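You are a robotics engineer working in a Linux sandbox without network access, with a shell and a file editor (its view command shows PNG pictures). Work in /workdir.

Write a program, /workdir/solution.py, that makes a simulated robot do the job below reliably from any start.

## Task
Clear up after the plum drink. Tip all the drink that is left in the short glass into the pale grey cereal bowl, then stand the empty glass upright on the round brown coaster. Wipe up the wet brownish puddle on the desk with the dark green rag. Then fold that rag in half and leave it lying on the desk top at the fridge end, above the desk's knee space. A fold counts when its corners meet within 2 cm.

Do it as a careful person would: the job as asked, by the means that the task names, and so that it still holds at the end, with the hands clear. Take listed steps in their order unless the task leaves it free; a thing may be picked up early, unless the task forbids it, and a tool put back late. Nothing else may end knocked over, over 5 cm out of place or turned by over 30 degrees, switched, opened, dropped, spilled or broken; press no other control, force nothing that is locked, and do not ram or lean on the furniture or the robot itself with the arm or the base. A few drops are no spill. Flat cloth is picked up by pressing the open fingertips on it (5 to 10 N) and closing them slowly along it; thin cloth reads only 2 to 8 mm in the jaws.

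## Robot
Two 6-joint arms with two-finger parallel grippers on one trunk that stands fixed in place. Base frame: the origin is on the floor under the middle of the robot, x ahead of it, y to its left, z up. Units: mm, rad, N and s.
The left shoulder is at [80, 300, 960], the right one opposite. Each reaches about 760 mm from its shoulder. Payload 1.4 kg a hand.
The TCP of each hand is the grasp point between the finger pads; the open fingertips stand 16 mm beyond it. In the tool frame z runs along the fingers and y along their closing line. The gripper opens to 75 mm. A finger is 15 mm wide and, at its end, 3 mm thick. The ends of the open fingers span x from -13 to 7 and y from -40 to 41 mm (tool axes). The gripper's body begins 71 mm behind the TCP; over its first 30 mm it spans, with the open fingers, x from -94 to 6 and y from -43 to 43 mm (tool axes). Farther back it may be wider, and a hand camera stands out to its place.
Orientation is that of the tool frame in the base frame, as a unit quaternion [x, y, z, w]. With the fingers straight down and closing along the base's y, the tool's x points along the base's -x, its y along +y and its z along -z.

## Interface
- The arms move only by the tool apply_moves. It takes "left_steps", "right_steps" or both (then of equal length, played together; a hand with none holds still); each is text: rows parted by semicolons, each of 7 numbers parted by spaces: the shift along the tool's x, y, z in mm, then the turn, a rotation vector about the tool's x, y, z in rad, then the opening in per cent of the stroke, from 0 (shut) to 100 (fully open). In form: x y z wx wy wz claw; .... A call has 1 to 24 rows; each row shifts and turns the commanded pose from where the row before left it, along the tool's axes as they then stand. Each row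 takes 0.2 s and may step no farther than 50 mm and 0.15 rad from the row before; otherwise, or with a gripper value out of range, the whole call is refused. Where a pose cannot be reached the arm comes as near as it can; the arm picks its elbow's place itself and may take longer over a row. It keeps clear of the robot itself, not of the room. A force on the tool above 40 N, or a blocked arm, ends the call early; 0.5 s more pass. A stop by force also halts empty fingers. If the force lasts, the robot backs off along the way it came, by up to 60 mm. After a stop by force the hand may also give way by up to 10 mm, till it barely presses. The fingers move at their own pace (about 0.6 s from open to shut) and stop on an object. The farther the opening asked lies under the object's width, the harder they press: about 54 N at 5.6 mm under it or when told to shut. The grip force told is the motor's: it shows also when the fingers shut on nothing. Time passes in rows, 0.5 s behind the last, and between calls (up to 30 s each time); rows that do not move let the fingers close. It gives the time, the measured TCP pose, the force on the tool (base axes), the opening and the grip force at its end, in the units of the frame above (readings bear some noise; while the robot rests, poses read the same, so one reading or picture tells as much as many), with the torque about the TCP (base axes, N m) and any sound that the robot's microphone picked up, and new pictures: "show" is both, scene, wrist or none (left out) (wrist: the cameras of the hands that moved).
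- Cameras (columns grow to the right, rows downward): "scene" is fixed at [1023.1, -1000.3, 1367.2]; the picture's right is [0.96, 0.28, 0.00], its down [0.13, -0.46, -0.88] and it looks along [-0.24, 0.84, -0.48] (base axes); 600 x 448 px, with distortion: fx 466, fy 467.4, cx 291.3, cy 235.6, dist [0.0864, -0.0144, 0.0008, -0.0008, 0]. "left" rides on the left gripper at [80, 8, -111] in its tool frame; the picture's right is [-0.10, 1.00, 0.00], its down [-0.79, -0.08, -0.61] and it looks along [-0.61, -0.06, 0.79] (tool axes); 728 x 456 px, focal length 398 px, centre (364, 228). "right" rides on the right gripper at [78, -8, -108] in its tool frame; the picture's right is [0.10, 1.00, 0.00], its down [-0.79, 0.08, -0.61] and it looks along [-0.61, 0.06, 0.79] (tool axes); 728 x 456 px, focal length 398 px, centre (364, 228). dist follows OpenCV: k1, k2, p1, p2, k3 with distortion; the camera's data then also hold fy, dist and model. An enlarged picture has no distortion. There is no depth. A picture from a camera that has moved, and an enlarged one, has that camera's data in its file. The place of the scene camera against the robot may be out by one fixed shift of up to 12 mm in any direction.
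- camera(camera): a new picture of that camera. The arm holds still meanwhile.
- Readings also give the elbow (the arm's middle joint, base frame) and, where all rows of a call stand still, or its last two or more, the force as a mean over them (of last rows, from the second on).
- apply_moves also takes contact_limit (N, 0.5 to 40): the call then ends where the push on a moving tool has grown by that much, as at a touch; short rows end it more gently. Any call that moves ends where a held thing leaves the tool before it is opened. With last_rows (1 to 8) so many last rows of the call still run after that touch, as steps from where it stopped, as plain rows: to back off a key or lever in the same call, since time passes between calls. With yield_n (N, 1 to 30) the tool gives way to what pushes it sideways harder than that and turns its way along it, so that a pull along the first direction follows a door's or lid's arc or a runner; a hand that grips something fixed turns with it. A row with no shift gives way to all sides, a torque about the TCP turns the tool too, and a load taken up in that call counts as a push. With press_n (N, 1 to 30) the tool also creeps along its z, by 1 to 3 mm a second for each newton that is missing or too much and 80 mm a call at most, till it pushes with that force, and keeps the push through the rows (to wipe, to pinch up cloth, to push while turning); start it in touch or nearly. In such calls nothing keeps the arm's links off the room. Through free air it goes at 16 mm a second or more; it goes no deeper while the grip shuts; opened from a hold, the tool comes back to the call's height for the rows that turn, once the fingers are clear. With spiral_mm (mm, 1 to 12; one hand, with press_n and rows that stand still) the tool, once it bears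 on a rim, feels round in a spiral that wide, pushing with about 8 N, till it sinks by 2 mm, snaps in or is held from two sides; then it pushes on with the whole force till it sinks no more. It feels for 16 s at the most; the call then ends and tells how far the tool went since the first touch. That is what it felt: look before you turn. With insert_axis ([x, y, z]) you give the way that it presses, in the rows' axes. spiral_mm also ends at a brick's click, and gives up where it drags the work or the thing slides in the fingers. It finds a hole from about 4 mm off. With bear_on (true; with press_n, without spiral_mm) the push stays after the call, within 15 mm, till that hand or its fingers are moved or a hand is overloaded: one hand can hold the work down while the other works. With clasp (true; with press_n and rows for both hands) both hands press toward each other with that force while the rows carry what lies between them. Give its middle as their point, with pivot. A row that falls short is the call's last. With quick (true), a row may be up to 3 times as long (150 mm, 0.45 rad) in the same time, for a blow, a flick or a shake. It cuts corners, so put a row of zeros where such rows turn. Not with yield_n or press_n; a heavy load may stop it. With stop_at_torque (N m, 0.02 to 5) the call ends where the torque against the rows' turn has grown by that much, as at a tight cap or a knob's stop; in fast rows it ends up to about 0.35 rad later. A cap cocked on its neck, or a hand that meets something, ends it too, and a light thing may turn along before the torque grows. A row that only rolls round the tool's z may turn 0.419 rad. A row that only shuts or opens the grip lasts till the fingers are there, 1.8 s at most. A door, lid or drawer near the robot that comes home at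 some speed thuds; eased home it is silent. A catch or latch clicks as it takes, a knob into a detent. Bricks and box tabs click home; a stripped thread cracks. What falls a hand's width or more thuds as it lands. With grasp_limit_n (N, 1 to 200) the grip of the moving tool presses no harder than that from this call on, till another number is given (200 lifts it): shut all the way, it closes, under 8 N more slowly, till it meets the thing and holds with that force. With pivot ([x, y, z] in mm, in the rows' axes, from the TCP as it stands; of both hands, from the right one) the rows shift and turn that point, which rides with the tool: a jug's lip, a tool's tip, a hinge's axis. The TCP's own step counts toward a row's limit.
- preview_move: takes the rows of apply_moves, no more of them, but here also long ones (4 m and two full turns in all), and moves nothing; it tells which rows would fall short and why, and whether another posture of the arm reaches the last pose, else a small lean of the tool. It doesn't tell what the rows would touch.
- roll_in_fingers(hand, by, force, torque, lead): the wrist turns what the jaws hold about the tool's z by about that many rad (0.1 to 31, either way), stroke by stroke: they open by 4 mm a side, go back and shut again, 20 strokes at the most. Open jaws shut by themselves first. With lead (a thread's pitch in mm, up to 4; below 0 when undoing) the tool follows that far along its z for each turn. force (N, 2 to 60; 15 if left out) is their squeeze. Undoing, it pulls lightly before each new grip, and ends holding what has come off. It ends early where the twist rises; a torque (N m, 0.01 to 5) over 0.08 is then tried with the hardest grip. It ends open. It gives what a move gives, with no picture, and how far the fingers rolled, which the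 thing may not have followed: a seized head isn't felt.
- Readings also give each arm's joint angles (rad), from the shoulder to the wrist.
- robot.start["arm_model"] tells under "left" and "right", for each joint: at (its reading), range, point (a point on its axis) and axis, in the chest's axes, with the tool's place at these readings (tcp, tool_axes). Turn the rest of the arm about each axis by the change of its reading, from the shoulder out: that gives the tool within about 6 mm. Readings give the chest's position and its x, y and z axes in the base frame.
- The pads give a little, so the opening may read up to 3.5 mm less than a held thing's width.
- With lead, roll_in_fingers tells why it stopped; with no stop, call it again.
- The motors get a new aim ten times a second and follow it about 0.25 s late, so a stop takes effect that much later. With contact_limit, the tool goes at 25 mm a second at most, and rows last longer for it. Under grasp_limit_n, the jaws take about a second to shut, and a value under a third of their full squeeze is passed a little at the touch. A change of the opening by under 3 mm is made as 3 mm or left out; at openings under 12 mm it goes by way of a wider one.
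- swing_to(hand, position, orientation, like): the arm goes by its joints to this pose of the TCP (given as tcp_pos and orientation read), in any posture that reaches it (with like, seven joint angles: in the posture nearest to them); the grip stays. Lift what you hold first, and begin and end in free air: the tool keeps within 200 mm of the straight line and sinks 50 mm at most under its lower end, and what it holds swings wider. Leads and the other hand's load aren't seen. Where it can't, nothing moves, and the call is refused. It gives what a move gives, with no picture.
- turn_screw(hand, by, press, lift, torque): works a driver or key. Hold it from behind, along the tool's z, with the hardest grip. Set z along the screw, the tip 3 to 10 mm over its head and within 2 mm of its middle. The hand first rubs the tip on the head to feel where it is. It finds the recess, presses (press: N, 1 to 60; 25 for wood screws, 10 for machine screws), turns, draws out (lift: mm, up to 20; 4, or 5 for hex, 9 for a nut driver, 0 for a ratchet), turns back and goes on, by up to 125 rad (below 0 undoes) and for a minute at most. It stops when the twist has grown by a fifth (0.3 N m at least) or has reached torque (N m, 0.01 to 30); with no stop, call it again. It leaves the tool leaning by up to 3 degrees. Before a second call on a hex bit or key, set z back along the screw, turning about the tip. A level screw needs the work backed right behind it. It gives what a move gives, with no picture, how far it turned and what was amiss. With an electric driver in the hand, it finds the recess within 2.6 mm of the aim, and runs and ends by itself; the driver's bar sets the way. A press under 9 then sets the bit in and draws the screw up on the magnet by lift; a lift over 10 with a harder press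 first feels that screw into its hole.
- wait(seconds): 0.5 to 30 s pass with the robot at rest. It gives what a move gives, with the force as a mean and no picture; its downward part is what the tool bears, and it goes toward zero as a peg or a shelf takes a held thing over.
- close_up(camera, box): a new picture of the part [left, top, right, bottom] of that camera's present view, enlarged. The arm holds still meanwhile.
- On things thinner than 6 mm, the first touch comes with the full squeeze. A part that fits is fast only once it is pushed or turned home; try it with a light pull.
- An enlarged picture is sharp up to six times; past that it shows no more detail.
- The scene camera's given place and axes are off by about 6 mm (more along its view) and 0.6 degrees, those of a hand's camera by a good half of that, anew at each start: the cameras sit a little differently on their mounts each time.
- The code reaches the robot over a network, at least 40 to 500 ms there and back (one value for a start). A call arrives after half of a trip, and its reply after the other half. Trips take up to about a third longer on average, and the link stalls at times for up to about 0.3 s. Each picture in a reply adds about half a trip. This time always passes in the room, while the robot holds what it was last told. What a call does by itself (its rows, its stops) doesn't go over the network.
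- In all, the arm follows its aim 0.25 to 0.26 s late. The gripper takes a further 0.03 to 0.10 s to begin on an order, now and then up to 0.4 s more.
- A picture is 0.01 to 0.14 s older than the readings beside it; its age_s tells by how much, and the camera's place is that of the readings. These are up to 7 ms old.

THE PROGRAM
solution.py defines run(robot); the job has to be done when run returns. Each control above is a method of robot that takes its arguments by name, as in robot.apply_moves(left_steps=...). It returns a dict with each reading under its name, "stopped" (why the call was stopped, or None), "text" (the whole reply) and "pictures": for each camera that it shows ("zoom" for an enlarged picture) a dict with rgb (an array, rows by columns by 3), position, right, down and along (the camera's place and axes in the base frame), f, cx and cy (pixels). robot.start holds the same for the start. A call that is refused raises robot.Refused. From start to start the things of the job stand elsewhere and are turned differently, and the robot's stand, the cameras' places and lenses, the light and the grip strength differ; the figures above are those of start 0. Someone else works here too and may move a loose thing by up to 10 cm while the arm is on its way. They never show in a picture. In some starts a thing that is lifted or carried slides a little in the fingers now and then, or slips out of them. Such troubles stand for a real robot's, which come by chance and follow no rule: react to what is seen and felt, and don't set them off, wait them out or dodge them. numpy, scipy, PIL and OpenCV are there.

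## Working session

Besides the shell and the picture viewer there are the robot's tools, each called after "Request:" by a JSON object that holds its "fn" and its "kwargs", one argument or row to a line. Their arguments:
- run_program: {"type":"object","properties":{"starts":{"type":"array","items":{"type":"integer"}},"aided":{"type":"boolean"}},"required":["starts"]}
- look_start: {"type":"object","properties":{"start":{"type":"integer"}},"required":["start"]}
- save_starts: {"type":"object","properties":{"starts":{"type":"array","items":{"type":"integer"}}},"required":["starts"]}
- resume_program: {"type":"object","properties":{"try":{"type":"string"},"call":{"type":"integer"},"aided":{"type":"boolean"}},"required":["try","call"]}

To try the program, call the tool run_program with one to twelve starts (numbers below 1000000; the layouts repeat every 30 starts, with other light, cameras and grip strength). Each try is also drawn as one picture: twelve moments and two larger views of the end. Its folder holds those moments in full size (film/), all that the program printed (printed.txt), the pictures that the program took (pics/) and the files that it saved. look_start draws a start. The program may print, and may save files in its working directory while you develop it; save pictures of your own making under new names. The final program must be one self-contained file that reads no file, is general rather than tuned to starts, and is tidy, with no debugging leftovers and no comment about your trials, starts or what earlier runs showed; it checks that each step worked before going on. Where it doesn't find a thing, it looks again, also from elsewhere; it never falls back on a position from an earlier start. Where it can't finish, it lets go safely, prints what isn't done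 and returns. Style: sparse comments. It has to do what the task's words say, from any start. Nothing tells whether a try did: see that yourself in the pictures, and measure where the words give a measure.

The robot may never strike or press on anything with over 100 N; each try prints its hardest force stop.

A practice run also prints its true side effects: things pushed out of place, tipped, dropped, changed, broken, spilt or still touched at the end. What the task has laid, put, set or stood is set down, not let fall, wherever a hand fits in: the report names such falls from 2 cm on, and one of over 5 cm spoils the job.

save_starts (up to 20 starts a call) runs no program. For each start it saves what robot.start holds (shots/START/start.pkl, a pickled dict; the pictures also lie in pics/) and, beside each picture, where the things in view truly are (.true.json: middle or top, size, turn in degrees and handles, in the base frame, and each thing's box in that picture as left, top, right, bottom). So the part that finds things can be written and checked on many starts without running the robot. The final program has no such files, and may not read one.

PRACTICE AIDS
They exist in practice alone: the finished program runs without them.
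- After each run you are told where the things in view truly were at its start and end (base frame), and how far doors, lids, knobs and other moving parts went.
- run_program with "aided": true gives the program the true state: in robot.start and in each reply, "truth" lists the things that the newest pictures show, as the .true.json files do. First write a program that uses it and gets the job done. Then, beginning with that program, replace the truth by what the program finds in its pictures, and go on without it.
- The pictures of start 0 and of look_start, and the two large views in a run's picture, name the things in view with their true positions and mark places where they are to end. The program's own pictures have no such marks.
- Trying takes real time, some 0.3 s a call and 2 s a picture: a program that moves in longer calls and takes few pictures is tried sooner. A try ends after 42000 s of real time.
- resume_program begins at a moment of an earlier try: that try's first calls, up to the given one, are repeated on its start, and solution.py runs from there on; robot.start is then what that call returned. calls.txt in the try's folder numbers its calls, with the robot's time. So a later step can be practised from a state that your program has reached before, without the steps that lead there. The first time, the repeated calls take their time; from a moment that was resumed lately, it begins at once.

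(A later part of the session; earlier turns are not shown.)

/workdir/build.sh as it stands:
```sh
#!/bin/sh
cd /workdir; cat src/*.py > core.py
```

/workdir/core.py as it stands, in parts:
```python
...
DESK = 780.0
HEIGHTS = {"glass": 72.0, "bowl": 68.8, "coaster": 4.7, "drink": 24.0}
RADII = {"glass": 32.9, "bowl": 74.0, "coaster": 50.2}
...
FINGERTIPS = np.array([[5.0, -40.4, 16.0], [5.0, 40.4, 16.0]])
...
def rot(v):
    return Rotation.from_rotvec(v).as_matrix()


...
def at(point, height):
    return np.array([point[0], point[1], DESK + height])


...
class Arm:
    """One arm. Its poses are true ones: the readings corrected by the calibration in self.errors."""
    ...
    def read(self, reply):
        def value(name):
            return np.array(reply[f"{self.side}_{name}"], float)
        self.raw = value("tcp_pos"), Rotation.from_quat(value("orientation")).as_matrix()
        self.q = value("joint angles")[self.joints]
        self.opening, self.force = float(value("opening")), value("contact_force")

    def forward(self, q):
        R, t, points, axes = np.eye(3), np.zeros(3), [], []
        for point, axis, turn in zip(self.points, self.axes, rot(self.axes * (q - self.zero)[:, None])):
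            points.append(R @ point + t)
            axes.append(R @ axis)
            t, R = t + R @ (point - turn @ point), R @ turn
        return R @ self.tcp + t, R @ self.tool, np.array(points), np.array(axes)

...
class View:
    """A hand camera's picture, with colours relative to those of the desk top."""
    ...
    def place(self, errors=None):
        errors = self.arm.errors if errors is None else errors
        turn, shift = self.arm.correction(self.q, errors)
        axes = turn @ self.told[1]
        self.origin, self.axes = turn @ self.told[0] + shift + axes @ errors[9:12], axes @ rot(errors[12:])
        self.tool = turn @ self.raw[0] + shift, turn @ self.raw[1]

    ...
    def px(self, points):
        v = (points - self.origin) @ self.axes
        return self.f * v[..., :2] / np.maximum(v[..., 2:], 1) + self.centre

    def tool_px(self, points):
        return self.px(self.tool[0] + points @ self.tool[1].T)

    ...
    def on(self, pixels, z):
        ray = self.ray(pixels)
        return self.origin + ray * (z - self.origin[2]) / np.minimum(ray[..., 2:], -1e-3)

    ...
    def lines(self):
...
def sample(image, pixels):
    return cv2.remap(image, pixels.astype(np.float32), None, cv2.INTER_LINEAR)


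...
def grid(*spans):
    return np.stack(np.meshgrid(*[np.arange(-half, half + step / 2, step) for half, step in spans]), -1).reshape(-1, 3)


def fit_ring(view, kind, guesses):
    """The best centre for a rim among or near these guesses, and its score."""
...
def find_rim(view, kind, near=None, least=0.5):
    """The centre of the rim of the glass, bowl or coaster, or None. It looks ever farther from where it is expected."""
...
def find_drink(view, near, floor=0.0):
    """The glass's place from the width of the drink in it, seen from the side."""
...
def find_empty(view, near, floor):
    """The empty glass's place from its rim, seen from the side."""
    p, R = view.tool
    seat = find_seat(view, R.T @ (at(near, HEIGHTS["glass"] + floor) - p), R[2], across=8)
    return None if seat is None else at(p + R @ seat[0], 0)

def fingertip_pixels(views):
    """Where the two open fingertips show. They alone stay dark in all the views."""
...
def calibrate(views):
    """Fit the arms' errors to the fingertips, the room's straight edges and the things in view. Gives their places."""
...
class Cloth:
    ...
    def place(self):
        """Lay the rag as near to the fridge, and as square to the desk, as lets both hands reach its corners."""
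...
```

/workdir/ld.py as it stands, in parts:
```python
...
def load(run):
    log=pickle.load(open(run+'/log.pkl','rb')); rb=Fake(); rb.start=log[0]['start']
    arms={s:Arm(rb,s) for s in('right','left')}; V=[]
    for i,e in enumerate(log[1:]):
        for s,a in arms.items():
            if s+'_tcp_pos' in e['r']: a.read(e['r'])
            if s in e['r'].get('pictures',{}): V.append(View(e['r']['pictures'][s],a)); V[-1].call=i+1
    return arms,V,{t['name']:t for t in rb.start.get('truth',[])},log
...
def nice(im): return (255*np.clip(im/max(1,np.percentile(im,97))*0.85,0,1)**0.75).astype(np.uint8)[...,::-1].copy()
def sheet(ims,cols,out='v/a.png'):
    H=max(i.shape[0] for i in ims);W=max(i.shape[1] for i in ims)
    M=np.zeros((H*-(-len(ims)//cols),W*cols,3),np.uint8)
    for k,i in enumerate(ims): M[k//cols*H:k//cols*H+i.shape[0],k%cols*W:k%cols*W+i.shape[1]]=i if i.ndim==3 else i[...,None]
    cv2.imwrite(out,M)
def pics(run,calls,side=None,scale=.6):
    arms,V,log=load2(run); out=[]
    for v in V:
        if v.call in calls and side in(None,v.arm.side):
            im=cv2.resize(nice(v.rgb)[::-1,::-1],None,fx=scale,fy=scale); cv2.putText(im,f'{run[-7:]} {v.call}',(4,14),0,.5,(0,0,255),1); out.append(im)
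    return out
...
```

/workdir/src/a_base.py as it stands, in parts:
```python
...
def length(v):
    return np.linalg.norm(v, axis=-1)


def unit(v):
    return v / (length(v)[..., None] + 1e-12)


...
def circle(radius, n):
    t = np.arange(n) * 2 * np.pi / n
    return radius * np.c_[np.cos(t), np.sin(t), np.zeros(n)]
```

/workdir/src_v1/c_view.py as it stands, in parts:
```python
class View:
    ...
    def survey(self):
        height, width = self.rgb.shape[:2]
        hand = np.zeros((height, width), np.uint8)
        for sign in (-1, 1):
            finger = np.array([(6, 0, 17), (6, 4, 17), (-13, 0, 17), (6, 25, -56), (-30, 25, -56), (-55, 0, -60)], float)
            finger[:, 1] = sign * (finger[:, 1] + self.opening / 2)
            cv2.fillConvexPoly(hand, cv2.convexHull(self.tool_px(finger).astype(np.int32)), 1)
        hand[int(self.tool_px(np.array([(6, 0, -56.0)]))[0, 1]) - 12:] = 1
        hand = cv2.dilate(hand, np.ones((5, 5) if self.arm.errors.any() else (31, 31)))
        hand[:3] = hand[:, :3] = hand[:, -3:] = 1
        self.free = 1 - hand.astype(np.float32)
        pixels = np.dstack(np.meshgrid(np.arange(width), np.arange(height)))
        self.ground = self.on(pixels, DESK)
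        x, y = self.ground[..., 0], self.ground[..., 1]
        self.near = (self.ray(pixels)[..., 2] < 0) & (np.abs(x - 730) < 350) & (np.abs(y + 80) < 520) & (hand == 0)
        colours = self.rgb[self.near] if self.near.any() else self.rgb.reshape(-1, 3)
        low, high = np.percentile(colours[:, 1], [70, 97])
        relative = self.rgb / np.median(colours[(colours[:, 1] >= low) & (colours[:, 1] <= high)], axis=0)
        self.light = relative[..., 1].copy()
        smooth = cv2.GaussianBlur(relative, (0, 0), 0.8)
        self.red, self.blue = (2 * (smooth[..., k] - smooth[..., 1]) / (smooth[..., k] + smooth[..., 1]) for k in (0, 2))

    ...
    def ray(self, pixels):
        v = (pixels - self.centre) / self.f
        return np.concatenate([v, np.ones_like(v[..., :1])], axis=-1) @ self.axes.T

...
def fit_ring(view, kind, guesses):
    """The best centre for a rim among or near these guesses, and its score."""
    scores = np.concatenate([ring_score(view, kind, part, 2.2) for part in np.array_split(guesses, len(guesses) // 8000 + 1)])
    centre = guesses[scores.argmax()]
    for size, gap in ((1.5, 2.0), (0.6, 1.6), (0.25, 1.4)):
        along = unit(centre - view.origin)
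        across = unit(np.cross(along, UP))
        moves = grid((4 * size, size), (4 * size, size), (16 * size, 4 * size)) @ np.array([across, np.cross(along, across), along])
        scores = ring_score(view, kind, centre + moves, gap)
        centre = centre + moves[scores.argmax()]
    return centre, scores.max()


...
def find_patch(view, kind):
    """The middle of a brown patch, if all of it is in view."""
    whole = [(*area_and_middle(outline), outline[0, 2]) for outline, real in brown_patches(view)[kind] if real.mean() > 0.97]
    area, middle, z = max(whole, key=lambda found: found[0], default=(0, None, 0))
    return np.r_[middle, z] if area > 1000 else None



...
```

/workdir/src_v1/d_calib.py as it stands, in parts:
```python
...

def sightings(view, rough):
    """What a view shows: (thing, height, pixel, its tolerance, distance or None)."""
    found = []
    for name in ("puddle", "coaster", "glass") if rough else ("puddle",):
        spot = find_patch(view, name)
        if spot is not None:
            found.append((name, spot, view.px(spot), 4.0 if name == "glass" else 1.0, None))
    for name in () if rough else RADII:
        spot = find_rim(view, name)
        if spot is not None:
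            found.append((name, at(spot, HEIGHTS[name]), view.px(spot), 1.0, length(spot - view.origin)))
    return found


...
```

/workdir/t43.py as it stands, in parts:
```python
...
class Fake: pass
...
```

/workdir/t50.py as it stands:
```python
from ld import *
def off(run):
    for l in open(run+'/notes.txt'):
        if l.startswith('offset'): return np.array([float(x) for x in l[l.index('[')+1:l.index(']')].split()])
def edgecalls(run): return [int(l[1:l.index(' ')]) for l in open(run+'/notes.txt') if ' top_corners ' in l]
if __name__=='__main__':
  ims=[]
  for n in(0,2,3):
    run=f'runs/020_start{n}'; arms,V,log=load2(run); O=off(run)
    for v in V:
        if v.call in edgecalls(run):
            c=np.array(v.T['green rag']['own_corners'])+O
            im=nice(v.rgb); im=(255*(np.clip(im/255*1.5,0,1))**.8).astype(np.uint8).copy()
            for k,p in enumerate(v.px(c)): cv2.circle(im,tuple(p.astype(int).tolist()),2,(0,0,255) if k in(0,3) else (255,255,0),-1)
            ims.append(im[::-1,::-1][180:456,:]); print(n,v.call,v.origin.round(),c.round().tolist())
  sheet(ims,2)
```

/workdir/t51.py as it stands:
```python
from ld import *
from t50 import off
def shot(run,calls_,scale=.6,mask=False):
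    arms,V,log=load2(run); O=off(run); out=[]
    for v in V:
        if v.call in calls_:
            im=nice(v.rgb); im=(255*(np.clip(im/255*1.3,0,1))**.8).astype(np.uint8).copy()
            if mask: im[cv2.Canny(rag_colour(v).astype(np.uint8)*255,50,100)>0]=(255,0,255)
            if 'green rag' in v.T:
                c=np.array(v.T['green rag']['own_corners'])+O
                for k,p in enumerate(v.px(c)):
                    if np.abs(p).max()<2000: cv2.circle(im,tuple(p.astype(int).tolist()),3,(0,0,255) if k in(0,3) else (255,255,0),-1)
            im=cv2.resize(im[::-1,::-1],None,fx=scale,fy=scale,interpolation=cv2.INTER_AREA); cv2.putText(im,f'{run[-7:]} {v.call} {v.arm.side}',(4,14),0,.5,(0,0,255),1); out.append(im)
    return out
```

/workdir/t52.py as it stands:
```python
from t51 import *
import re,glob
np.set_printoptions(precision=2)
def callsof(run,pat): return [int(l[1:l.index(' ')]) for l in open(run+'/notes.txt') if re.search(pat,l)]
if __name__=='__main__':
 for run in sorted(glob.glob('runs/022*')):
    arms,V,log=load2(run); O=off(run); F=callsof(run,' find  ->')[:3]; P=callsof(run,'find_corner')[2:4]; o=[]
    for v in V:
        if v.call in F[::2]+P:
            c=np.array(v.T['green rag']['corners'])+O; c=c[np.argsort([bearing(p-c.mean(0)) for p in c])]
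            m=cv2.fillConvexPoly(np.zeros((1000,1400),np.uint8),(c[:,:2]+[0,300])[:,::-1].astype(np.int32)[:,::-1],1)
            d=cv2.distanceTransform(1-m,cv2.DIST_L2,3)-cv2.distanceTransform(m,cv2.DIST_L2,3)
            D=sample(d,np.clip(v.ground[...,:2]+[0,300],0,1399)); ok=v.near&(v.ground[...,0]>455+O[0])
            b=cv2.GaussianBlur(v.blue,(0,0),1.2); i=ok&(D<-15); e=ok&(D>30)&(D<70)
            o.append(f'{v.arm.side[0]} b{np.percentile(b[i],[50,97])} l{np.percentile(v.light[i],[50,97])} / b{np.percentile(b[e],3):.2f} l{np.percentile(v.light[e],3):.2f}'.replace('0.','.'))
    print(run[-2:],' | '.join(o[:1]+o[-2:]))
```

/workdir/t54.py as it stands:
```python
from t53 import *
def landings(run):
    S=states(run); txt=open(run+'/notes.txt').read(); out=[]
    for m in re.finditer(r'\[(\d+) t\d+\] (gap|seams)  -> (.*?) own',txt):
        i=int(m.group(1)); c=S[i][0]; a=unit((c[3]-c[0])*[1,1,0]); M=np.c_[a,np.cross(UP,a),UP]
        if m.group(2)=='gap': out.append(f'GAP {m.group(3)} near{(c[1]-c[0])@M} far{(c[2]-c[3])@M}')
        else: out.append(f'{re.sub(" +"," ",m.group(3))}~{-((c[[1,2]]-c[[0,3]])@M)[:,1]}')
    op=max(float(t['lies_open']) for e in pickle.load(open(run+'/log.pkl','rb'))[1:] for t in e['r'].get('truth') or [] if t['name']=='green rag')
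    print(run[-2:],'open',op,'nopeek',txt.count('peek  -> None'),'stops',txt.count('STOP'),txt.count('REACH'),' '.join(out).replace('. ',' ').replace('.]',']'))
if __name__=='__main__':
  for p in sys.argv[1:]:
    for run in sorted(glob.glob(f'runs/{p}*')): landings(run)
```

```bash
cd /workdir && ls -l --time-style=full-iso runs/024_start*/calls.txt runs/024_start*/log.pkl | awk '{print $5,$7,$9}'; ls -l --time-style=full-iso runs/024_start28/pics | tail -5; cat runs/024_start28/printed.txt; nproc; free -g; cat runs/024_start28/pics/$(ls runs/024_start28/pics | grep json | grep -v true| tail -1); df -h /workdir | tail -1
```

```text
4266 00:00:00.000000000 runs/024_start10/calls.txt
62206703 00:05:11.672035173 runs/024_start10/log.pkl
3021 00:00:00.000000000 runs/024_start12/calls.txt
47070504 23:17:39.688163252 runs/024_start12/log.pkl
3060 00:00:00.000000000 runs/024_start15/calls.txt
48077688 23:48:46.444079419 runs/024_start15/log.pkl
2901 00:00:00.000000000 runs/024_start17/calls.txt
47060863 23:55:16.384061907 runs/024_start17/log.pkl
5014 00:00:00.000000000 runs/024_start18/calls.txt
75194836 23:07:00.052191978 runs/024_start18/log.pkl
2846 00:00:00.000000000 runs/024_start19/calls.txt
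45066848 23:49:31.576077392 runs/024_start19/log.pkl
5722 00:00:00.000000000 runs/024_start2/calls.txt
78331149 00:25:34.795980244 runs/024_start2/log.pkl
1402 00:00:00.000000000 runs/024_start22/calls.txt
30906034 22:48:18.644242339 runs/024_start22/log.pkl
3105 00:00:00.000000000 runs/024_start23/calls.txt
48079306 23:46:01.208086839 runs/024_start23/log.pkl
4267 00:00:00.000000000 runs/024_start27/calls.txt
58205293 23:18:11.148161840 runs/024_start27/log.pkl
398 00:00:00.000000000 runs/024_start28/calls.txt
2774 00:00:00.000000000 runs/024_start7/calls.txt
45046482 23:12:57.264175936 runs/024_start7/log.pkl
-rw-r--r-- 1 agent agent 412445 1970-01-01 00:00:00.000000000 +0000 023_left.png
-rw-r--r-- 1 agent agent    197 1970-01-01 00:00:00.000000000 +0000 025_right.json
-rw-r--r-- 1 agent agent 351733 1970-01-01 00:00:00.000000000 +0000 025_right.png
-rw-r--r-- 1 agent agent    197 1970-01-01 00:00:00.000000000 +0000 027_left.json
-rw-r--r-- 1 agent agent 427558 1970-01-01 00:00:00.000000000 +0000 027_left.png
2
               total        used        free      shared  buff/cache   available
Mem:               3           0           2           0           0           3
Swap:              0           0           0
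{"position": [456.4, 301.4, 1047.7], "right": [0.9259, 0.1161, 0.3595], "down": [-0.208, -0.6377, 0.7416], "along": [0.3153, -0.7615, -0.5663], "f": 398.5, "cx": 364.0, "cy": 228.0, "age_s": 0.029}/dev/vda        252G  4.9G   77G   7% /
```

```bash
cd /workdir && python3 - <<'EOF'
from t51 import *
ims=pics('runs/024_start22',[31],scale=.8)+pics('runs/024_start18',[31,42,55],scale=.8)
sheet(ims,2)
EOF
python3 t54.py 024_start{7,10,12,15,17,19} 2>&1 | tail -20
```

```text
t7 open 0.89 nopeek 0 stops 0 0 [20.5 1 ]~[16  3] [0.5 1 ]~[-3 -0] GAP 15.0 near[ 1  3 11] far[-2  0  7]
10 open 0.9 nopeek 0 stops 0 0 [21.5 0.5]~[15  3] [2 0]~[ 1 -5] GAP 20.9 near[ 0 -1 10] far[-1  5  9] [3.5 0 ]~[ 2 -5] [16 2.5]~[13 -2] GAP 16.0 near[ -7 -13  11] far[-8  2  7]
12 open 0.89 nopeek 0 stops 0 0 [21.5 5 ]~[15  3] [10.5 0 ]~[ 2 -2] GAP 14.7 near[ 9 -2  7] far[-2  2 11]
15 open 0.87 nopeek 1 stops 0 0 [21 0]~[15  3] [3 8.5]~[6 5] GAP 9.2 near[ 8 -6  6] far[-2 -5 11]
17 open 0.75 nopeek 1 stops 0 0 [19.5 0.5]~[15  3] [2.5 0 ]~[ 2 -5] GAP 6.4 near[-1 -2  7] far[-6  5 11]
19 open 0.68 nopeek 1 stops 0 2 [15.5 1.5]~[16  3] [2.5 3 ]~[-0  0] GAP 7.1 near[0 0 7] far[-5 -0  7]
```

View /workdir/v/a.png

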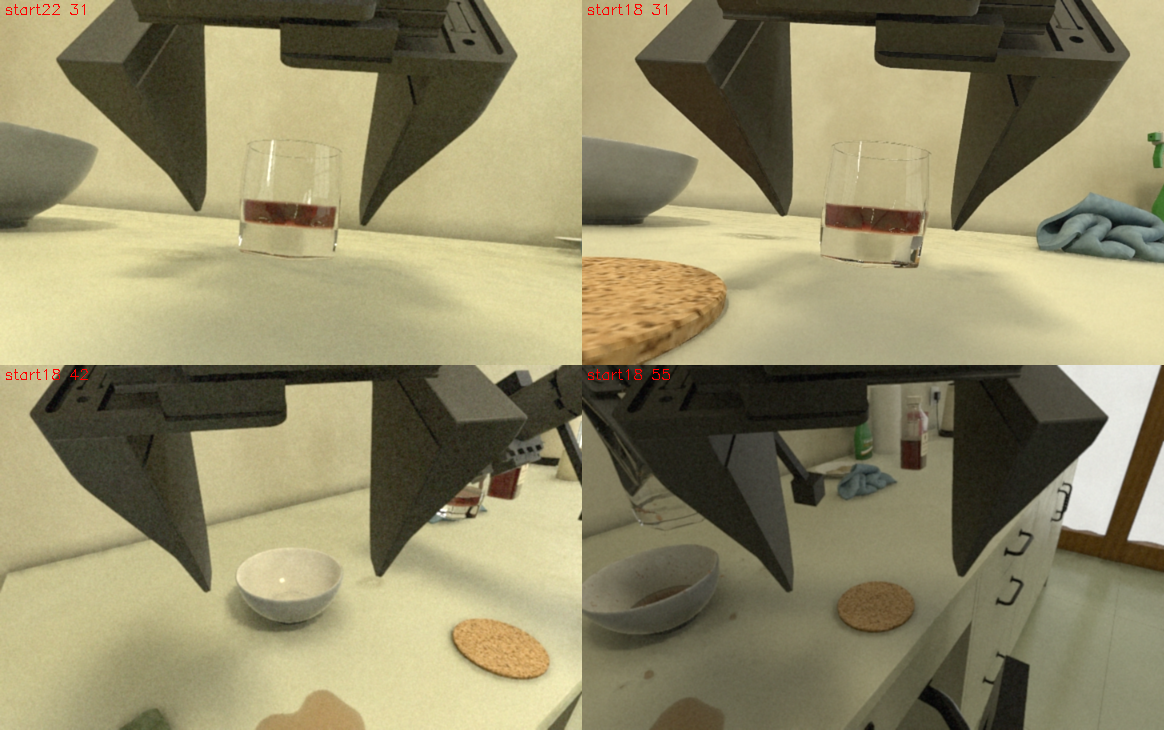

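```bash
cd /workdir && cat t50.py | head -8; cat > t55.py <<'EOF'
from t52 import *
np.set_printoptions(precision=0)
def load3(run,keep):
    log=pickle.load(open(run+'/log.pkl','rb')); rb=Fake(); rb.start=log[0]['start']
    arms={s:Arm(rb,s) for s in('right','left')}
    for s,a in arms.items(): a.errors=log[0]['errors'][s]
    T={t['name']:t for t in rb.start.get('truth') or []}
    for i,e in enumerate(log[1:],1):
        T=dict(T,**{t['name']:t for t in e['r'].get('truth') or []})
        for s,a in arms.items():
            if s+'_tcp_pos' in e['r']: a.read(e['r'])
            if s in e['r'].get('pictures',{}) and i in keep:
                v=View(e['r']['pictures'][s],a); v.call=i; v.T=T; yield v
if __name__=='__main__':
  for run in sorted(glob.glob('runs/020*')+glob.glob('runs/024*')):
    try: O=off(run); c=callsof(run,'find_drink rightview -> \\[')[:2]
    except Exception: continue
    o=run[-7:]
    for v in load3(run,c):
        g=at(np.array(v.T['short glass']['centre'])+O,0); a=unit(at(g,0)-at(v.origin,0)); M=np.c_[a,np.cross(UP,a)]
        d=find_drink(v,g); e=find_empty(v,g,0)
        o+=f' | drink {None if d is None else (d-g)@M} rim {None if e is None else (e-g)@M} {v.score:.2f}'
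    for kind,name in(('glass','short glass'),('bowl','cereal bowl'),('coaster','coaster')):
        m=re.search(r'find_place (\w)\w+ %s -> \[(.*?)\] score (\S+) true \[(.*?)\]'%kind,open(run+'/notes.txt').read())
        if m: o+=f' | {kind} {m.group(1)} {(np.array(m.group(2).split(),float)-np.array(m.group(4).split(),float))[:2]}'
    print(o)
EOF
python3 t55.py
```

```text
from ld import *
def off(run):
    for l in open(run+'/notes.txt'):
        if l.startswith('offset'): return np.array([float(x) for x in l[l.index('[')+1:l.index(']')].split()])
def edgecalls(run): return [int(l[1:l.index(' ')]) for l in open(run+'/notes.txt') if ' top_corners ' in l]
if __name__=='__main__':
  ims=[]
  for n in(0,2,3):
_start0 | drink [4. 1.] rim [-7.  2.] 0.87 | drink [7. 1.] rim [-7.  0.] 0.75 | glass r [-2.  2.] | bowl l [ 2. -1.] | coaster l [ 1. -1.]
start10 | drink [ 3. -2.] rim [ 1. -2.] 0.80 | glass r [-3. -2.] | bowl l [ 5. -1.]
start13 | drink [-1.  1.] rim [ 1. -0.] 0.83 | glass r [0. 1.] | bowl l [ 0. -0.] | coaster l [ 1. -0.]
_start2 | drink [5. 1.] rim [5. 1.] 0.68 | drink [ 5. -0.] rim [-2.  0.] 0.70 | glass r [1. 0.] | bowl l [ 2. -1.] | coaster l [0. 2.]
_start3 | drink [-0.  0.] rim [-1.  0.] 0.82 | glass r [0. 1.] | bowl l [ 2. -2.] | coaster l [1. 0.]
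_start7 | drink [-3.  1.] rim [1. 1.] 0.62 | glass r [-2.  1.] | bowl l [ 2. -1.] | coaster l [ 2. -4.]
start10 | drink [ 5. -1.] rim [-5. -1.] 0.82 | glass r [-2. -2.] | bowl l [ 5. -1.] | coaster l [ 4. -3.]
start12 | drink [0. 1.] rim [2. 2.] 0.85 | glass r [-2.  2.] | bowl l [ 3. -1.] | coaster l [ 3. -5.]
start15 | drink [-1. -2.] rim [-2. -2.] 0.73 | glass r [-3. -2.] | bowl l [ 6. -5.] | coaster l [ 3. -5.]
start17 | drink [15. -1.] rim [-9. -1.] 0.82 | drink [ 7. -0.] rim [-5. -0.] 0.82 | glass r [-2.  0.] | bowl l [1. 0.] | coaster l [ 2. -4.]
start18 | drink [2. 2.] rim [6. 3.] 0.69 | glass r [-0.  1.] | bowl l [ 10. -12.] | coaster l [  0. -18.]
start19 | drink [-2. -0.] rim [-15.  -1.] 0.65 | glass r [0. 1.] | bowl l [ 1. -0.] | coaster l [ 2. -3.]
_start2 | drink [5. 0.] rim [ 5. -1.] 0.83 | drink [ 4. -2.] rim [ 2. -2.] 0.66 | glass r [ 0. -0.] | bowl l [ 2. -1.] | coaster l [0. 2.]
start22 | drink [17.  2.] rim [7. 2.] 0.80 | drink [17.  1.] rim [11.  1.] 0.71 | glass r [-2.  3.]
start23 | drink [-0.  1.] rim [-7. -0.] 0.61 | glass r [-2.  1.] | bowl l [ 8. -4.] | coaster l [ 1. -4.]
start27 | drink [15.  5.] rim [5. 6.] 0.71 | drink [16.  3.] rim [6. 3.] 0.70 | glass r [-2.  3.] | bowl l [ 1. -1.] | coaster l [-1. -0.]
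_start7 | drink [-3.  1.] rim [-9. -0.] 0.59 | glass r [-2.  1.] | bowl l [ 2. -2.] | coaster l [ 2. -5.]
```

```bash
cd /workdir && cat > t56.py <<'EOF'
from t55 import *
import resource
np.set_printoptions(precision=1)
run=sys.argv[1]; extra=[int(a) for a in sys.argv[2:]]
log=pickle.load(open(run+'/log.pkl','rb')); O=off(run)
def report(V):
  for v in V:
    if v.arm.side=='left':
        o=f'{v.call} q {np.degrees(v.q).round()}'
        for kind,name in(('bowl','cereal bowl'),('coaster','coaster'),('glass','short glass')):
            if name not in v.T: continue
            g=np.array(v.T[name]['centre'])+O; r=find_rim(v,kind,at(g,0))
            if r is not None: o+=f' | {kind[0]} {(at(v.on(v.px(r),DESK+HEIGHTS[kind]),0)-g)[:2]} 3d {r-at(g,HEIGHTS[kind])}'
        print(o)
V=list(load3(run,list(range(23))+extra)); report(V)
def show(): 
    for a in {v.arm for v in V}: print(a.side,np.degrees(a.errors[:6]),a.errors[6:12],np.degrees(a.errors[12:]))
show()
views={}
for v in V: views.setdefault(v.arm,[]).append(v)
print(calibrate(views)); show(); report(V[-len(extra):])
print(resource.getrusage(0).ru_maxrss/1000)
EOF
time python3 t56.py runs/024_start18 42 55
```

```text
4 q [ 8. 14. 83. 66. 89. -2.]
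7 q [17. 17. 89. 43. 91. 42.] | b [  8.6 -11. ] 3d [-16.2   2.1  12.1]
10 q [35. 34. 59. 66. 89. 16.] | c [ -5.  -12.5] 3d [-16.    5.4  14.8]
13 q [25. 24. 91. 42. 92.  5.] | c [-7.9 -8.1] 3d [-24.7  29.3  18. ]
16 q [ 33.  27.  74.  51.  90. -36.]
19 q [18. 16. 78. 59. 87. -7.] | b [ 15.  -12.2] 3d [-10.4   6.9  14.4] | c [-2.1  0.7] 3d [-7.4 13.9  8.5]
22 q [ 16.  21.  85.  49.  84. -63.]
42 q [28. 37. 50. 65. 90. -0.] | b [ 10.8 -12.1] 3d [-10.2   0.3  12.6] | c [-4.7 -5.9] 3d [-10.    8.8  11.1]
55 q [49. 37. 55. 62. 90. -0.] | c [  0.3 -18.3] 3d [-16.8   3.3  20. ]
left [ 0.1  0.  -0.  -1.6 -0.1  0.5] [-4.7  4.7 -4.5  0.7  0.9 -0.1] [0.8 0.4 0.3]
right [-0.2 -0.1  0.  -1.5 -1.1 -0.7] [ 4.7 -4.7  0.9 -1.4  0.4 -0.6] [-0.2 -0.2 -0.1]
{'glass': array([ 653.1, -323.5,  780. ]), 'bowl': array([729.4, -67.2, 780. ]), 'coaster': array([ 518.9, -234.4,  780. ]), 'puddle': array([552.4,  19.5, 780. ])}
left [ 0.3  0.3 -0.1  0.7  0.   1.2] [ 5.4  2.4 -0.4  1.9 -0.3  1.1] [ 0.4 -0.1 -0.1]
right [-0.3 -0.2  0.  -1.4 -1.1 -0.8] [-5.4 -2.4  0.7 -1.2  0.6 -1.1] [-0.1 -0.2 -0.2]
42 q [28. 37. 50. 65. 90. -0.] | b [-10.2   0.4] 3d [-9.5  0.  -0.4] | c [-11.5   1.5] 3d [-13.6   7.8   4.9]
55 q [49. 37. 55. 62. 90. -0.] | b [-8.4  2.9] 3d [-13.3   4.    2.3] | c [-9.6 -1.2] 3d [-14.4   5.    6.2]
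567.204
real	0m17.558s
user	0m21.450s
sys	0m1.337s
```

```bash
cd /workdir && cat > t57.py <<'EOF'
"""survey data of all runs into small pickles"""
import pickle,glob,os
os.makedirs('sv',exist_ok=True); import re
for run in sorted(glob.glob('runs/02[0-9]*')+glob.glob('runs/019*')):
    out='sv/'+run.split('start')[1]+'.pkl'
    if os.path.exists(out) or not os.path.exists(run+'/log.pkl'): continue
    log=pickle.load(open(run+'/log.pkl','rb'))
    if len(log)>22 and sum(e.get('call')=='camera' for e in log[:23])==14: pickle.dump(log[:23],open(out,'wb'))
print(sorted(os.listdir('sv')))
EOF
python3 t57.py; cat > t58.py <<'EOF'
from ld import *
import glob,resource
np.set_printoptions(precision=1)
NAMES={'glass':'short glass','bowl':'cereal bowl','coaster':'coaster'}
def survey(s):
    log=pickle.load(open(f'sv/{s}.pkl','rb')); rb=Fake(); rb.start=log[0]['start']
    arms={s:Arm(rb,s) for s in('right','left')}; views={a:[] for a in arms.values()}; T={t['name']:t for t in rb.start['truth']}
    for e in log[1:]:
        T.update({t['name']:t for t in e['r'].get('truth') or []})
        for s,a in arms.items():
            if s+'_tcp_pos' in e['r']: a.read(e['r'])
            if s in e['r'].get('pictures',{}): views[a].append(View(e['r']['pictures'][s],a))
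    return views,{k:at(T[n]['centre'],0) for k,n in NAMES.items()}
def judge(views,places,T):
    O=np.mean([places[k]-T[k] for k in T if k in places],0); o=f'off {O[:2]}'
    for a,V in views.items():
        E=[];H=[]
        for v in V:
            for k in T:
                if sample(v.free,v.px(at(T[k]+O,HEIGHTS[k]))[None,None])[0,0]<.5: continue
                r,sc=fit_ring(v,k,at(T[k]+O,HEIGHTS[k])+grid((24,2),(24,2),(0,1)))
                if sc>.5: E.append(length(at(v.on(v.px(r),DESK+HEIGHTS[k]),0)-T[k]-O)); H.append(r[2]-DESK-HEIGHTS[k])
        o+=f' | {a.side[0]} n{len(E)} med {np.median(E):.1f} max {np.max(E):.1f} h {np.median(H):.1f} q {np.degrees(a.errors[3:6])}'
    return o
if __name__=='__main__':
  for s in sys.argv[1:]:
    views,T=survey(s)
    for n in range(2):
        t=time.time(); P=calibrate(views); t=time.time()-t; print(s,n,f'{t:.0f}s',judge(views,P,T),flush=True)
EOF
python3 t58.py 18 12 23 15
```

```text
['0.pkl', '10.pkl', '11.pkl', '12.pkl', '13.pkl', '14.pkl', '15.pkl', '16.pkl', '17.pkl', '18.pkl', '19.pkl', '2.pkl', '20.pkl', '21.pkl', '22.pkl', '23.pkl', '27.pkl', '3.pkl', '6.pkl', '7.pkl', '8.pkl']
18 0 12s off [12.8 -4.2] | r n9 med 1.5 max 3.2 h 1.3 q [-1.5 -1.1 -0.7] | l n5 med 13.6 max 19.2 h 13.8 q [-1.6 -0.1  0.5]
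18 1 8s off [12.7 -4.3] | r n9 med 1.7 max 3.7 h 1.7 q [-1.5 -1.1 -0.7] | l n5 med 12.9 max 18.0 h 14.6 q [-1.5 -0.2  0.5]
12 0 14s off [-5.6 -2.2] | r n12 med 2.1 max 4.0 h 0.9 q [ 1.8  1.  -1.6] | l n6 med 1.3 max 3.4 h 3.8 q [ 1.5  1.2 -0. ]
12 1 14s off [-7.2 -1.6] | r n12 med 1.7 max 3.4 h 0.1 q [ 1.9  1.1 -1.5] | l n6 med 1.1 max 2.9 h 3.3 q [1.6 1.4 0. ]
23 0 12s off [-0.9 -5.6] | r n10 med 1.5 max 2.8 h 1.0 q [-0.9  0.6  3.7] | l n6 med 2.8 max 7.1 h 4.5 q [ 2.3 -0.9  2.7]
23 1 11s off [-1.9 -4. ] | r n10 med 1.4 max 2.8 h 0.7 q [-0.8  0.7  3.8] | l n6 med 2.2 max 6.0 h 4.2 q [ 2.5 -0.9  2.7]
15 0 13s off [ 1.1 -3.8] | r n11 med 1.6 max 4.4 h 0.5 q [ 0.   0.  -2.4] | l n10 med 4.4 max 8.4 h 7.1 q [ 0.  -0.1 -1.5]
15 1 13s off [ 0.2 -3.6] | r n11 med 1.6 max 3.8 h 0.3 q [ 0.1  0.1 -2.5] | l n10 med 3.3 max 7.5 h 5.0 q [ 0.  -0.2 -1.7]
```

```bash
cd /workdir && cat > t59.py <<'EOF'
from t58 import *
ls=core.least_squares
def spy(f,x,args,**k):
    r=ls(f,x,args=args,**k); e=r.x[15:30]*Arm.SPREAD; print('  tol',args,'cost %.0f'%r.cost,r.nfev,'left',np.degrees(e[:6]),e[6:12],np.degrees(e[12:])); return r
core.least_squares=spy
sg=core.sightings
def sights(v,rough):
    r=sg(v,rough)
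    if v.arm.side=='left': print('   ',[(n[0],s[:2].round().tolist(),None if d is None else round(d)) for n,s,_,_,d in r],len(v.lines()))
    return r
core.sightings=sights
views,T=survey(sys.argv[1]); print(T)
P=calibrate(views); print(judge(views,P,T))
L=list(views)[1]; L.errors[3]+=np.radians(2.3); L.errors[12]-=np.radians(.4)
for v in views[L]: v.place(); v.survey()
P=calibrate(views); print(judge(views,P,T))
EOF
python3 t59.py 18
```

```text
{'glass': array([ 652., -320.,  780.]), 'bowl': array([728., -65., 780.]), 'coaster': array([ 518., -231.,  780.])}
    [('p', [552.0, 13.0], None)] 9
    [] 11
    [('p', [560.0, 9.0], None)] 7
    [] 19
    [('g', [660.0, -359.0], None)] 14
    [('p', [558.0, 13.0], None), ('c', [520.0, -240.0], None), ('g', [662.0, -346.0], None)] 11
    [] 15
  tol (30,) cost 61 10 left [ 0.  -0.  -0.  -2.3 -0.2 -2. ] [-0.9  3.9 -2.1  1.6 -1.1 -0.3] [0.  0.  0.1]
  tol (8,) cost 418 10 left [ 0.  -0.1 -0.1 -3.  -0.4 -1.5] [-5.6 11.7 -3.6  1.8 -0.8 -0.9] [ 0.1 -0.  -0. ]
  tol (2,) cost 1347 10 left [-0.1 -0.2 -0.2 -2.1 -0.3  0.1] [-6.3 13.1  4.9  0.5  2.4 -2.3] [1.3 0.4 0.3]
    [('p', [569.0, 18.0], None)] 10
    [] 12
    [('p', [573.0, 14.0], None)] 7
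    [('b', [821.0, -104.0], 579)] 19
    [] 14
    [('p', [575.0, 17.0], None), ('c', [523.0, -213.0], 567)] 14
    [('p', [571.0, 14.0], None)] 15
  tol (4,) cost 845 10 left [-0.  -0.1 -0.  -2.1 -0.4 -0.2] [-5.4  7.6 -4.9  1.1  0.4 -1.2] [0.6 0.3 0.2]
  tol (1,) cost 528 10 left [ 0.1  0.  -0.  -1.6 -0.1  0.5] [-4.7  4.7 -4.5  0.7  0.9 -0.1] [0.8 0.4 0.3]
off [12.8 -4.2] | r n9 med 1.5 max 3.2 h 1.3 q [-1.5 -1.1 -0.7] | l n5 med 13.6 max 19.2 h 13.8 q [-1.6 -0.1  0.5]
    [('p', [536.0, 28.0], None)] 10
    [] 13
    [('p', [543.0, 21.0], None), ('c', [507.0, -229.0], None)] 7
    [] 19
    [('g', [647.0, -329.0], None)] 13
    [('p', [543.0, 27.0], None), ('c', [508.0, -218.0], None), ('g', [643.0, -313.0], None)] 14
    [('p', [544.0, 27.0], None)] 15
  tol (30,) cost 64 9 left [ 0.  -0.  -0.  -2.3 -0.2 -2.1] [-0.5  4.2 -2.8  1.6 -1.1 -0.3] [0.  0.  0.1]
  tol (8,) cost 441 10 left [-0.  -0.1 -0.1 -2.6 -0.7 -1.4] [-2.8 11.4 -4.9  1.7 -0.8 -1.1] [0.1 0.  0. ]
  tol (2,) cost 1436 10 left [-0.2 -0.2 -0.2 -1.8 -0.5  0.2] [-3.6 12.8  2.7  0.3  2.4 -2.6] [1.3 0.4 0.3]
    [('p', [567.0, 19.0], None)] 10
    [] 13
    [('p', [570.0, 16.0], None)] 7
    [('b', [807.0, -98.0], 562)] 19
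    [] 13
    [('p', [572.0, 18.0], None), ('b', [759.0, -68.0], 567), ('c', [523.0, -212.0], 565)] 12
    [('p', [570.0, 16.0], None)] 15
  tol (4,) cost 889 10 left [-0.  -0.1 -0.  -1.8 -0.5 -0.1] [-4.2  6.9 -5.5  1.1  0.5 -1. ] [0.6 0.3 0.2]
  tol (1,) cost 557 10 left [ 0.2 -0.  -0.1 -0.5 -0.1  0.8] [-1.3  5.   0.2  1.1  0.6 -0.3] [0.7 0.2 0.2]
off [ 9.7 -4.5] | r n9 med 1.6 max 4.2 h 2.2 q [-1.5 -1.2 -0.9] | l n9 med 13.5 max 19.6 h 14.6 q [-0.5 -0.1  0.8]
```

```bash
cd /workdir && cat > t60.py <<'EOF'
from t58 import *
views,T=survey(sys.argv[1]); L=list(views)[1]
L.errors=np.r_[np.radians([.3,.3,-.1,.7,0,1.2]),5.4-10.8,2.4+2.3,-.4,1.9,-.3,1.1,np.radians([.4,-.1,-.1])]; ims=[]
for v in views[L]:
    v.place(); v.survey(); im=nice(v.rgb); ends=v.lines()
    n=unit(np.cross(v.ray(ends[:,0]),v.ray(ends[:,1]))); k=np.abs(n).argmin(1); sk=n[np.arange(len(n)),k]*length(ends[:,0]-ends[:,1])
    for e,kk in zip(ends,k): cv2.line(im,*map(tuple,e.astype(int).tolist()),[(0,0,255),(0,200,0),(255,0,0)][kk],2)
    for t in core.fingertip_pixels(views[L]): cv2.circle(im,tuple(t.astype(int).tolist()),3,(0,255,255),-1)
    for t in v.tool_px(FINGERTIPS): cv2.circle(im,tuple(t.astype(int).tolist()),3,(255,0,255),-1)
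    im=im[::-1,::-1].copy()
    for e,s in zip(ends,sk): cv2.putText(im,f'{s:.1f}',tuple(([728,456]-e.mean(0)).astype(int).tolist()),0,.6,(255,255,255),2)
    ims.append(cv2.resize(im,None,fx=.7,fy=.7))
sheet(ims,3)
EOF
python3 t60.py 18
```

```text
(no output)
```

View /workdir/v/a.png

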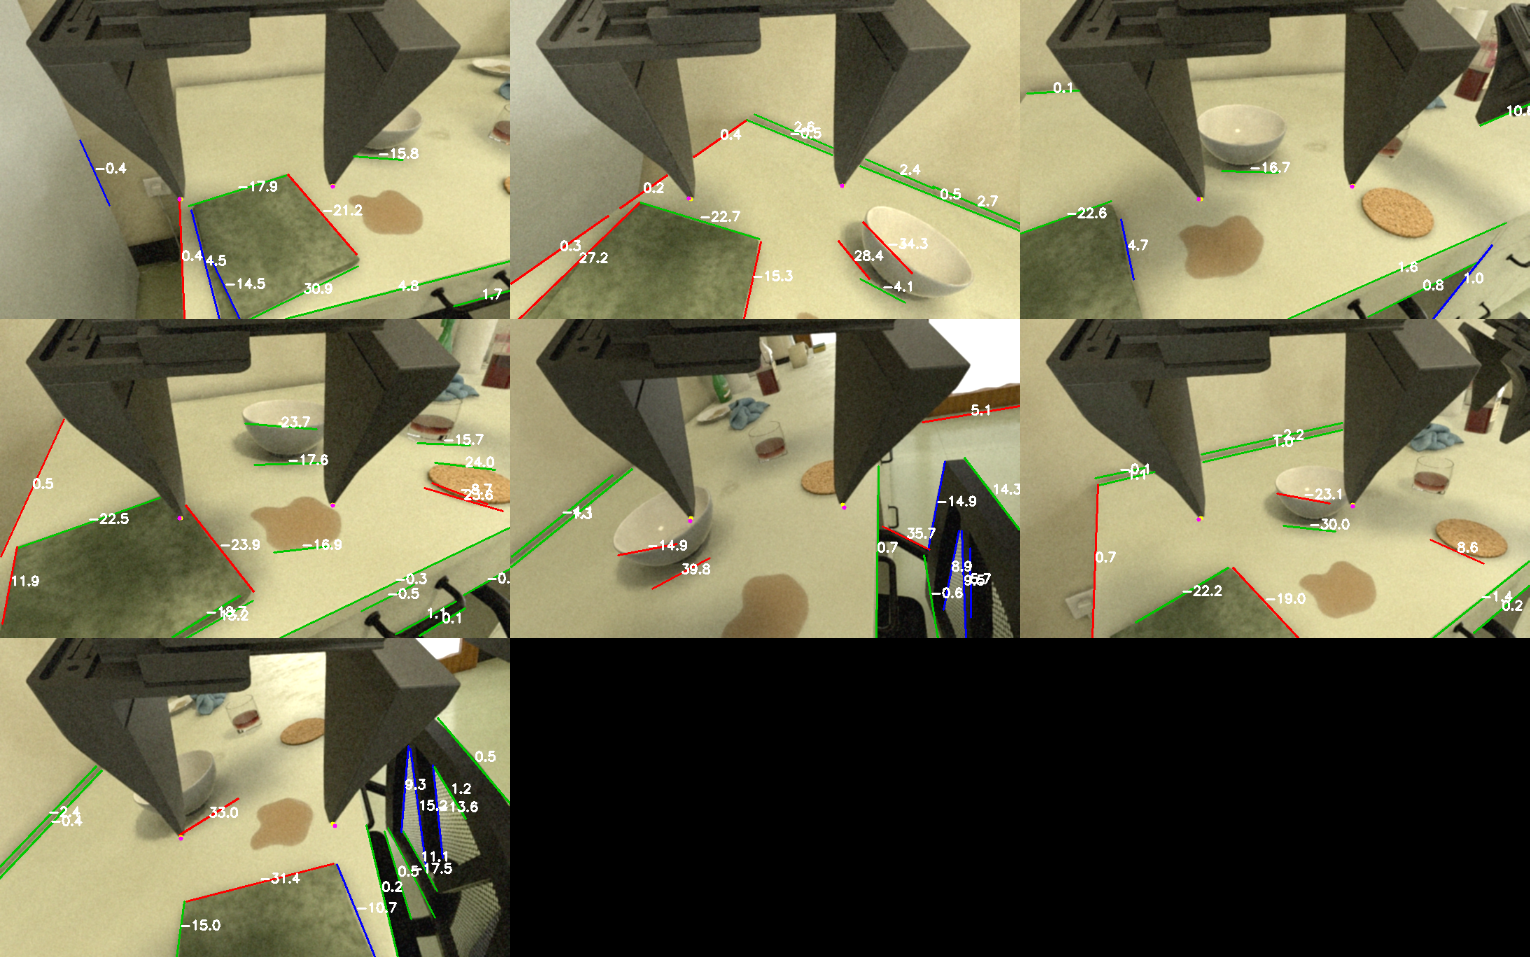

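```bash
cd /workdir && cp src/d_calib.py /tmp/d_calib_old.py && python3 - <<'EOF'
p='src/d_calib.py'; s=open(p).read()
i=s.index('def sightings'); 
s=s[:i]+'''def skews(normals, ends):
    """By how many pixels each line misses the nearest of the room's three directions."""
    return np.take_along_axis(normals, np.abs(normals).argmin(axis=-1)[..., None], -1)[..., 0] * length(ends[:, 0] - ends[:, 1])


def wrist_errors(views):
    """The offsets of the three wrist joints that put the most lines along the room's directions."""
    offsets = np.radians(grid((8, 0.5), (8, 0.5), (8, 0.5)))
    cost = np.sum((offsets / Arm.SPREAD[3:6]) ** 2, axis=1)
    for view in views:
        ends = view.lines()
        normals = unit(np.cross(view.ray(ends[:, 0]), view.ray(ends[:, 1])))
        turns = rot(offsets @ view.arm.forward(view.q)[3][3:])
        cost -= 4 * np.exp(-skews(normals @ turns.transpose(0, 2, 1), ends) ** 2 / 8).sum(axis=1)
    return offsets[cost.argmin()]


def sightings(view, places):
    """What a view shows: (thing, its place, its pixel, its distance or None)."""
    spot = find_patch(view, "puddle")
    found = [] if spot is None else [("puddle", spot, view.px(spot), None)]
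    for name in RADII:
        spot = find_rim(view, name, places.get(name))
        if spot is not None:
            found.append((name, at(spot, HEIGHTS[name]), view.px(spot), length(spot - view.origin)))
    return found


def calibrate(views):
    """Fit the arms' errors to the fingertips, the room's straight edges and the things in view. Gives their places."""
    arms = list(views)
    every = [view for arm in arms for view in views[arm]]
    tips = {arm: fingertip_pixels(views[arm]) for arm in arms}
    lines = [view.lines() for view in every]
    count = 15 * len(arms)

    def misfit(x, tolerance):
        errors = dict(zip(arms, x[:count].reshape(-1, 15) * Arm.SPREAD))
        spots = {name: mark + np.r_[shift, 0] for (name, mark), shift in zip(marks.items(), x[count:].reshape(-1, 2))}
        edges, things = [], [[]]
        for view, ends, sights in zip(every, lines, seen):
            view.place(errors[view.arm])
            edges.append(skews(unit(np.cross(view.ray(ends[:, 0]), view.ray(ends[:, 1]))), ends))
            for name, _, pixel, distance in sights:
                things.append(view.px(spots[name]) - pixel)
                if distance:
                    things.append([(length(spots[name] - view.origin) / distance - 1) / 0.012])
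        fingers = [(views[arm][0].tool_px(FINGERTIPS) - tips[arm]).ravel() / 3 for arm in arms]
        return np.concatenate([softened(np.concatenate(edges), min(tolerance, 1.5)), softened(np.concatenate(things), tolerance), *fingers, x[:count]])

    for arm in arms:
        arm.errors[3:6] = wrist_errors(views[arm])
    places, seen = {}, [[]] * len(every)
    for k, tolerances in enumerate(((1.5,), (8, 2), (4, 1))):
        if k:
            seen = [sightings(view, places) for view in every]
        flat = [sight for sights in seen for sight in sights]
        marks = {name: np.median([sight[1] for sight in flat if sight[0] == name], axis=0) for name, *_ in flat}
        x = np.concatenate([arm.errors / Arm.SPREAD for arm in arms] + [np.zeros(2 * len(marks))])
        for tolerance in tolerances:
            x = least_squares(misfit, x, args=(tolerance,), max_nfev=12).x
        for arm, errors in zip(arms, x[:count].reshape(-1, 15) * Arm.SPREAD):
            arm.errors = errors
        for view in every:
            view.place()
            view.survey()
        places = {name: at(mark[:2] + shift, 0) for (name, mark), shift in zip(marks.items(), x[count:].reshape(-1, 2))}
    return places


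def softened(misses, tolerance):
    """Misses scaled so that those far beyond the tolerance hardly count."""
    return np.sign(misses) * np.sqrt(2 * np.log1p((misses / tolerance) ** 2 / 2)) * tolerance
'''
open(p,'w').write(s)
p='src/c_view.py'; s=open(p).read()
s=s.replace("len(guesses) // 8000 + 1","len(guesses) // 1000 + 1")
s=s.replace("self.ground = self.on(pixels, DESK)\n","self.ground = self.on(pixels, DESK).astype(np.float32)\n")
open(p,'w').write(s)
EOF
./build.sh; sed -i 's/for n in range(2):/for n in range(1):/' t58.py; echo 'print(resource.getrusage(0).ru_maxrss/1000) if __name__=="__main__" else 0' >> t58.py; export OMP_NUM_THREADS=1 OPENBLAS_NUM_THREADS=1; (python3 t58.py 18 12 0 10 11 13 14 16 17 19 > /tmp/a.txt 2>&1 &  python3 t58.py 23 15 2 20 21 22 27 3 6 7 8 > /tmp/b.txt 2>&1; wait); cat /tmp/a.txt /tmp/b.txt
```

```text
18 0 16s off [-0.2 -1.7] | r n9 med 1.7 max 3.4 h 1.6 q [-1.4 -1.3 -0.8] | l n9 med 2.4 max 10.2 h 1.4 q [ 1.3 -0.2  1.3]
12 0 18s off [-6.5 -2. ] | r n12 med 1.7 max 4.4 h 0.5 q [ 1.9  1.  -1.6] | l n6 med 1.5 max 2.9 h 3.2 q [ 1.5  1.2 -0.1]
0 0 12s off [ 7.6 -7.3] | r n14 med 1.6 max 2.4 h 0.3 q [-0.7  1.3 -2.4] | l n15 med 3.6 max 7.7 h 0.4 q [-3.7  0.1  3. ]
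10 0 15s off [-9.1 -8.9] | r n13 med 1.9 max 3.0 h 0.0 q [3.6 1.9 4.5] | l n9 med 3.6 max 13.4 h 4.1 q [-0.6 -4.2 -1.1]
11 0 16s off [ 3.9 -2.2] | r n12 med 1.7 max 2.7 h 0.4 q [-3.4 -0.  -1. ] | l n8 med 3.0 max 6.7 h 4.3 q [0.6 0.2 2. ]
13 0 14s off [-15.8   0.3] | r n14 med 1.8 max 4.5 h 0.3 q [1.9 0.1 2.2] | l n8 med 1.8 max 3.0 h 2.5 q [ 5.5 -0.8 -1.8]
14 0 13s off [-4.7 -0.8] | r n13 med 1.8 max 3.5 h 1.2 q [ 1.7 -1.2  3.8] | l n5 med 2.4 max 4.1 h 1.5 q [-0.   0.2  1.5]
16 0 13s off [-0.  -2.7] | r n14 med 1.5 max 2.4 h 0.7 q [-1.3 -1.3 -1.7] | l n11 med 2.5 max 6.6 h 3.8 q [ 1.4 -0.8  0.6]
17 0 16s off [ 2.  -5.3] | r n14 med 1.9 max 4.0 h 0.6 q [-0.9  2.7  2.3] | l n10 med 2.9 max 10.9 h 0.8 q [-0.9  0.9  3.6]
19 0 18s off [-8.1 -2.2] | r n14 med 1.8 max 3.5 h 0.9 q [ 2.7  1.  -0.3] | l n12 med 2.4 max 8.7 h 0.9 q [ 1.2 -0.1 -0.6]
557.944
23 0 17s off [-3.6 -3.7] | r n10 med 1.6 max 2.8 h 0.8 q [-0.8  0.6  3.8] | l n6 med 1.7 max 4.9 h 2.9 q [ 2.6 -0.9  2.7]
15 0 18s off [-0.9 -3.2] | r n11 med 2.0 max 4.1 h 0.8 q [ 0.  -0.  -2.5] | l n10 med 2.9 max 5.3 h 5.4 q [ 0.2 -0.3 -1.6]
2 0 12s off [9.5 3.2] | r n13 med 2.2 max 3.5 h 0.6 q [-2.3  0.4  2.3] | l n11 med 1.5 max 5.8 h 1.5 q [-2.1  1.6 -3.7]
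20 0 16s off [-3.8  1.2] | r n13 med 1.5 max 2.2 h 0.4 q [-2.5 -1.4  2.1] | l n8 med 3.4 max 6.1 h 2.7 q [ 4.2  0.6 -1. ]
21 0 13s off [-0.6 -1. ] | r n13 med 1.7 max 2.6 h 1.1 q [-1.3 -0.5  1. ] | l n11 med 3.2 max 10.0 h 2.6 q [ 1.1 -1.  -1.7]
22 0 13s off [-7.3 -2.3] | r n13 med 1.6 max 7.5 h 0.2 q [ 1.4 -1.4 -1.4] | l n9 med 1.5 max 5.3 h 2.8 q [1.3 0.5 1.3]
27 0 13s off [ 2.8 -1.4] | r n9 med 1.3 max 2.7 h -0.2 q [-1.3  0.3  0.1] | l n10 med 1.9 max 6.6 h 2.6 q [-0.4 -0.4 -0.6]
3 0 16s off [ 4.1 -3.4] | r n10 med 2.0 max 7.1 h 0.6 q [-2.6  0.7 -0.3] | l n12 med 2.9 max 4.7 h 1.6 q [-0.3 -1.  -0. ]
6 0 14s off [-9.2 -5.5] | r n12 med 1.1 max 2.9 h 0.9 q [2.5 3.5 0.8] | l n12 med 3.6 max 6.8 h 2.2 q [ 2.1 -0.7  0.3]
7 0 15s off [-9.  -5.8] | r n11 med 1.4 max 2.4 h 1.0 q [ 2.3  3.9 -2.2] | l n9 med 3.0 max 4.6 h 2.1 q [ 1.3 -0.3 -5. ]
8 0 20s off [-1.4  2.4] | r n9 med 2.0 max 3.1 h 1.3 q [ 0.5 -0.  -3.1] | l n9 med 2.2 max 3.6 h 1.5 q [ 1.3  2.9 -3.2]
554.276
```

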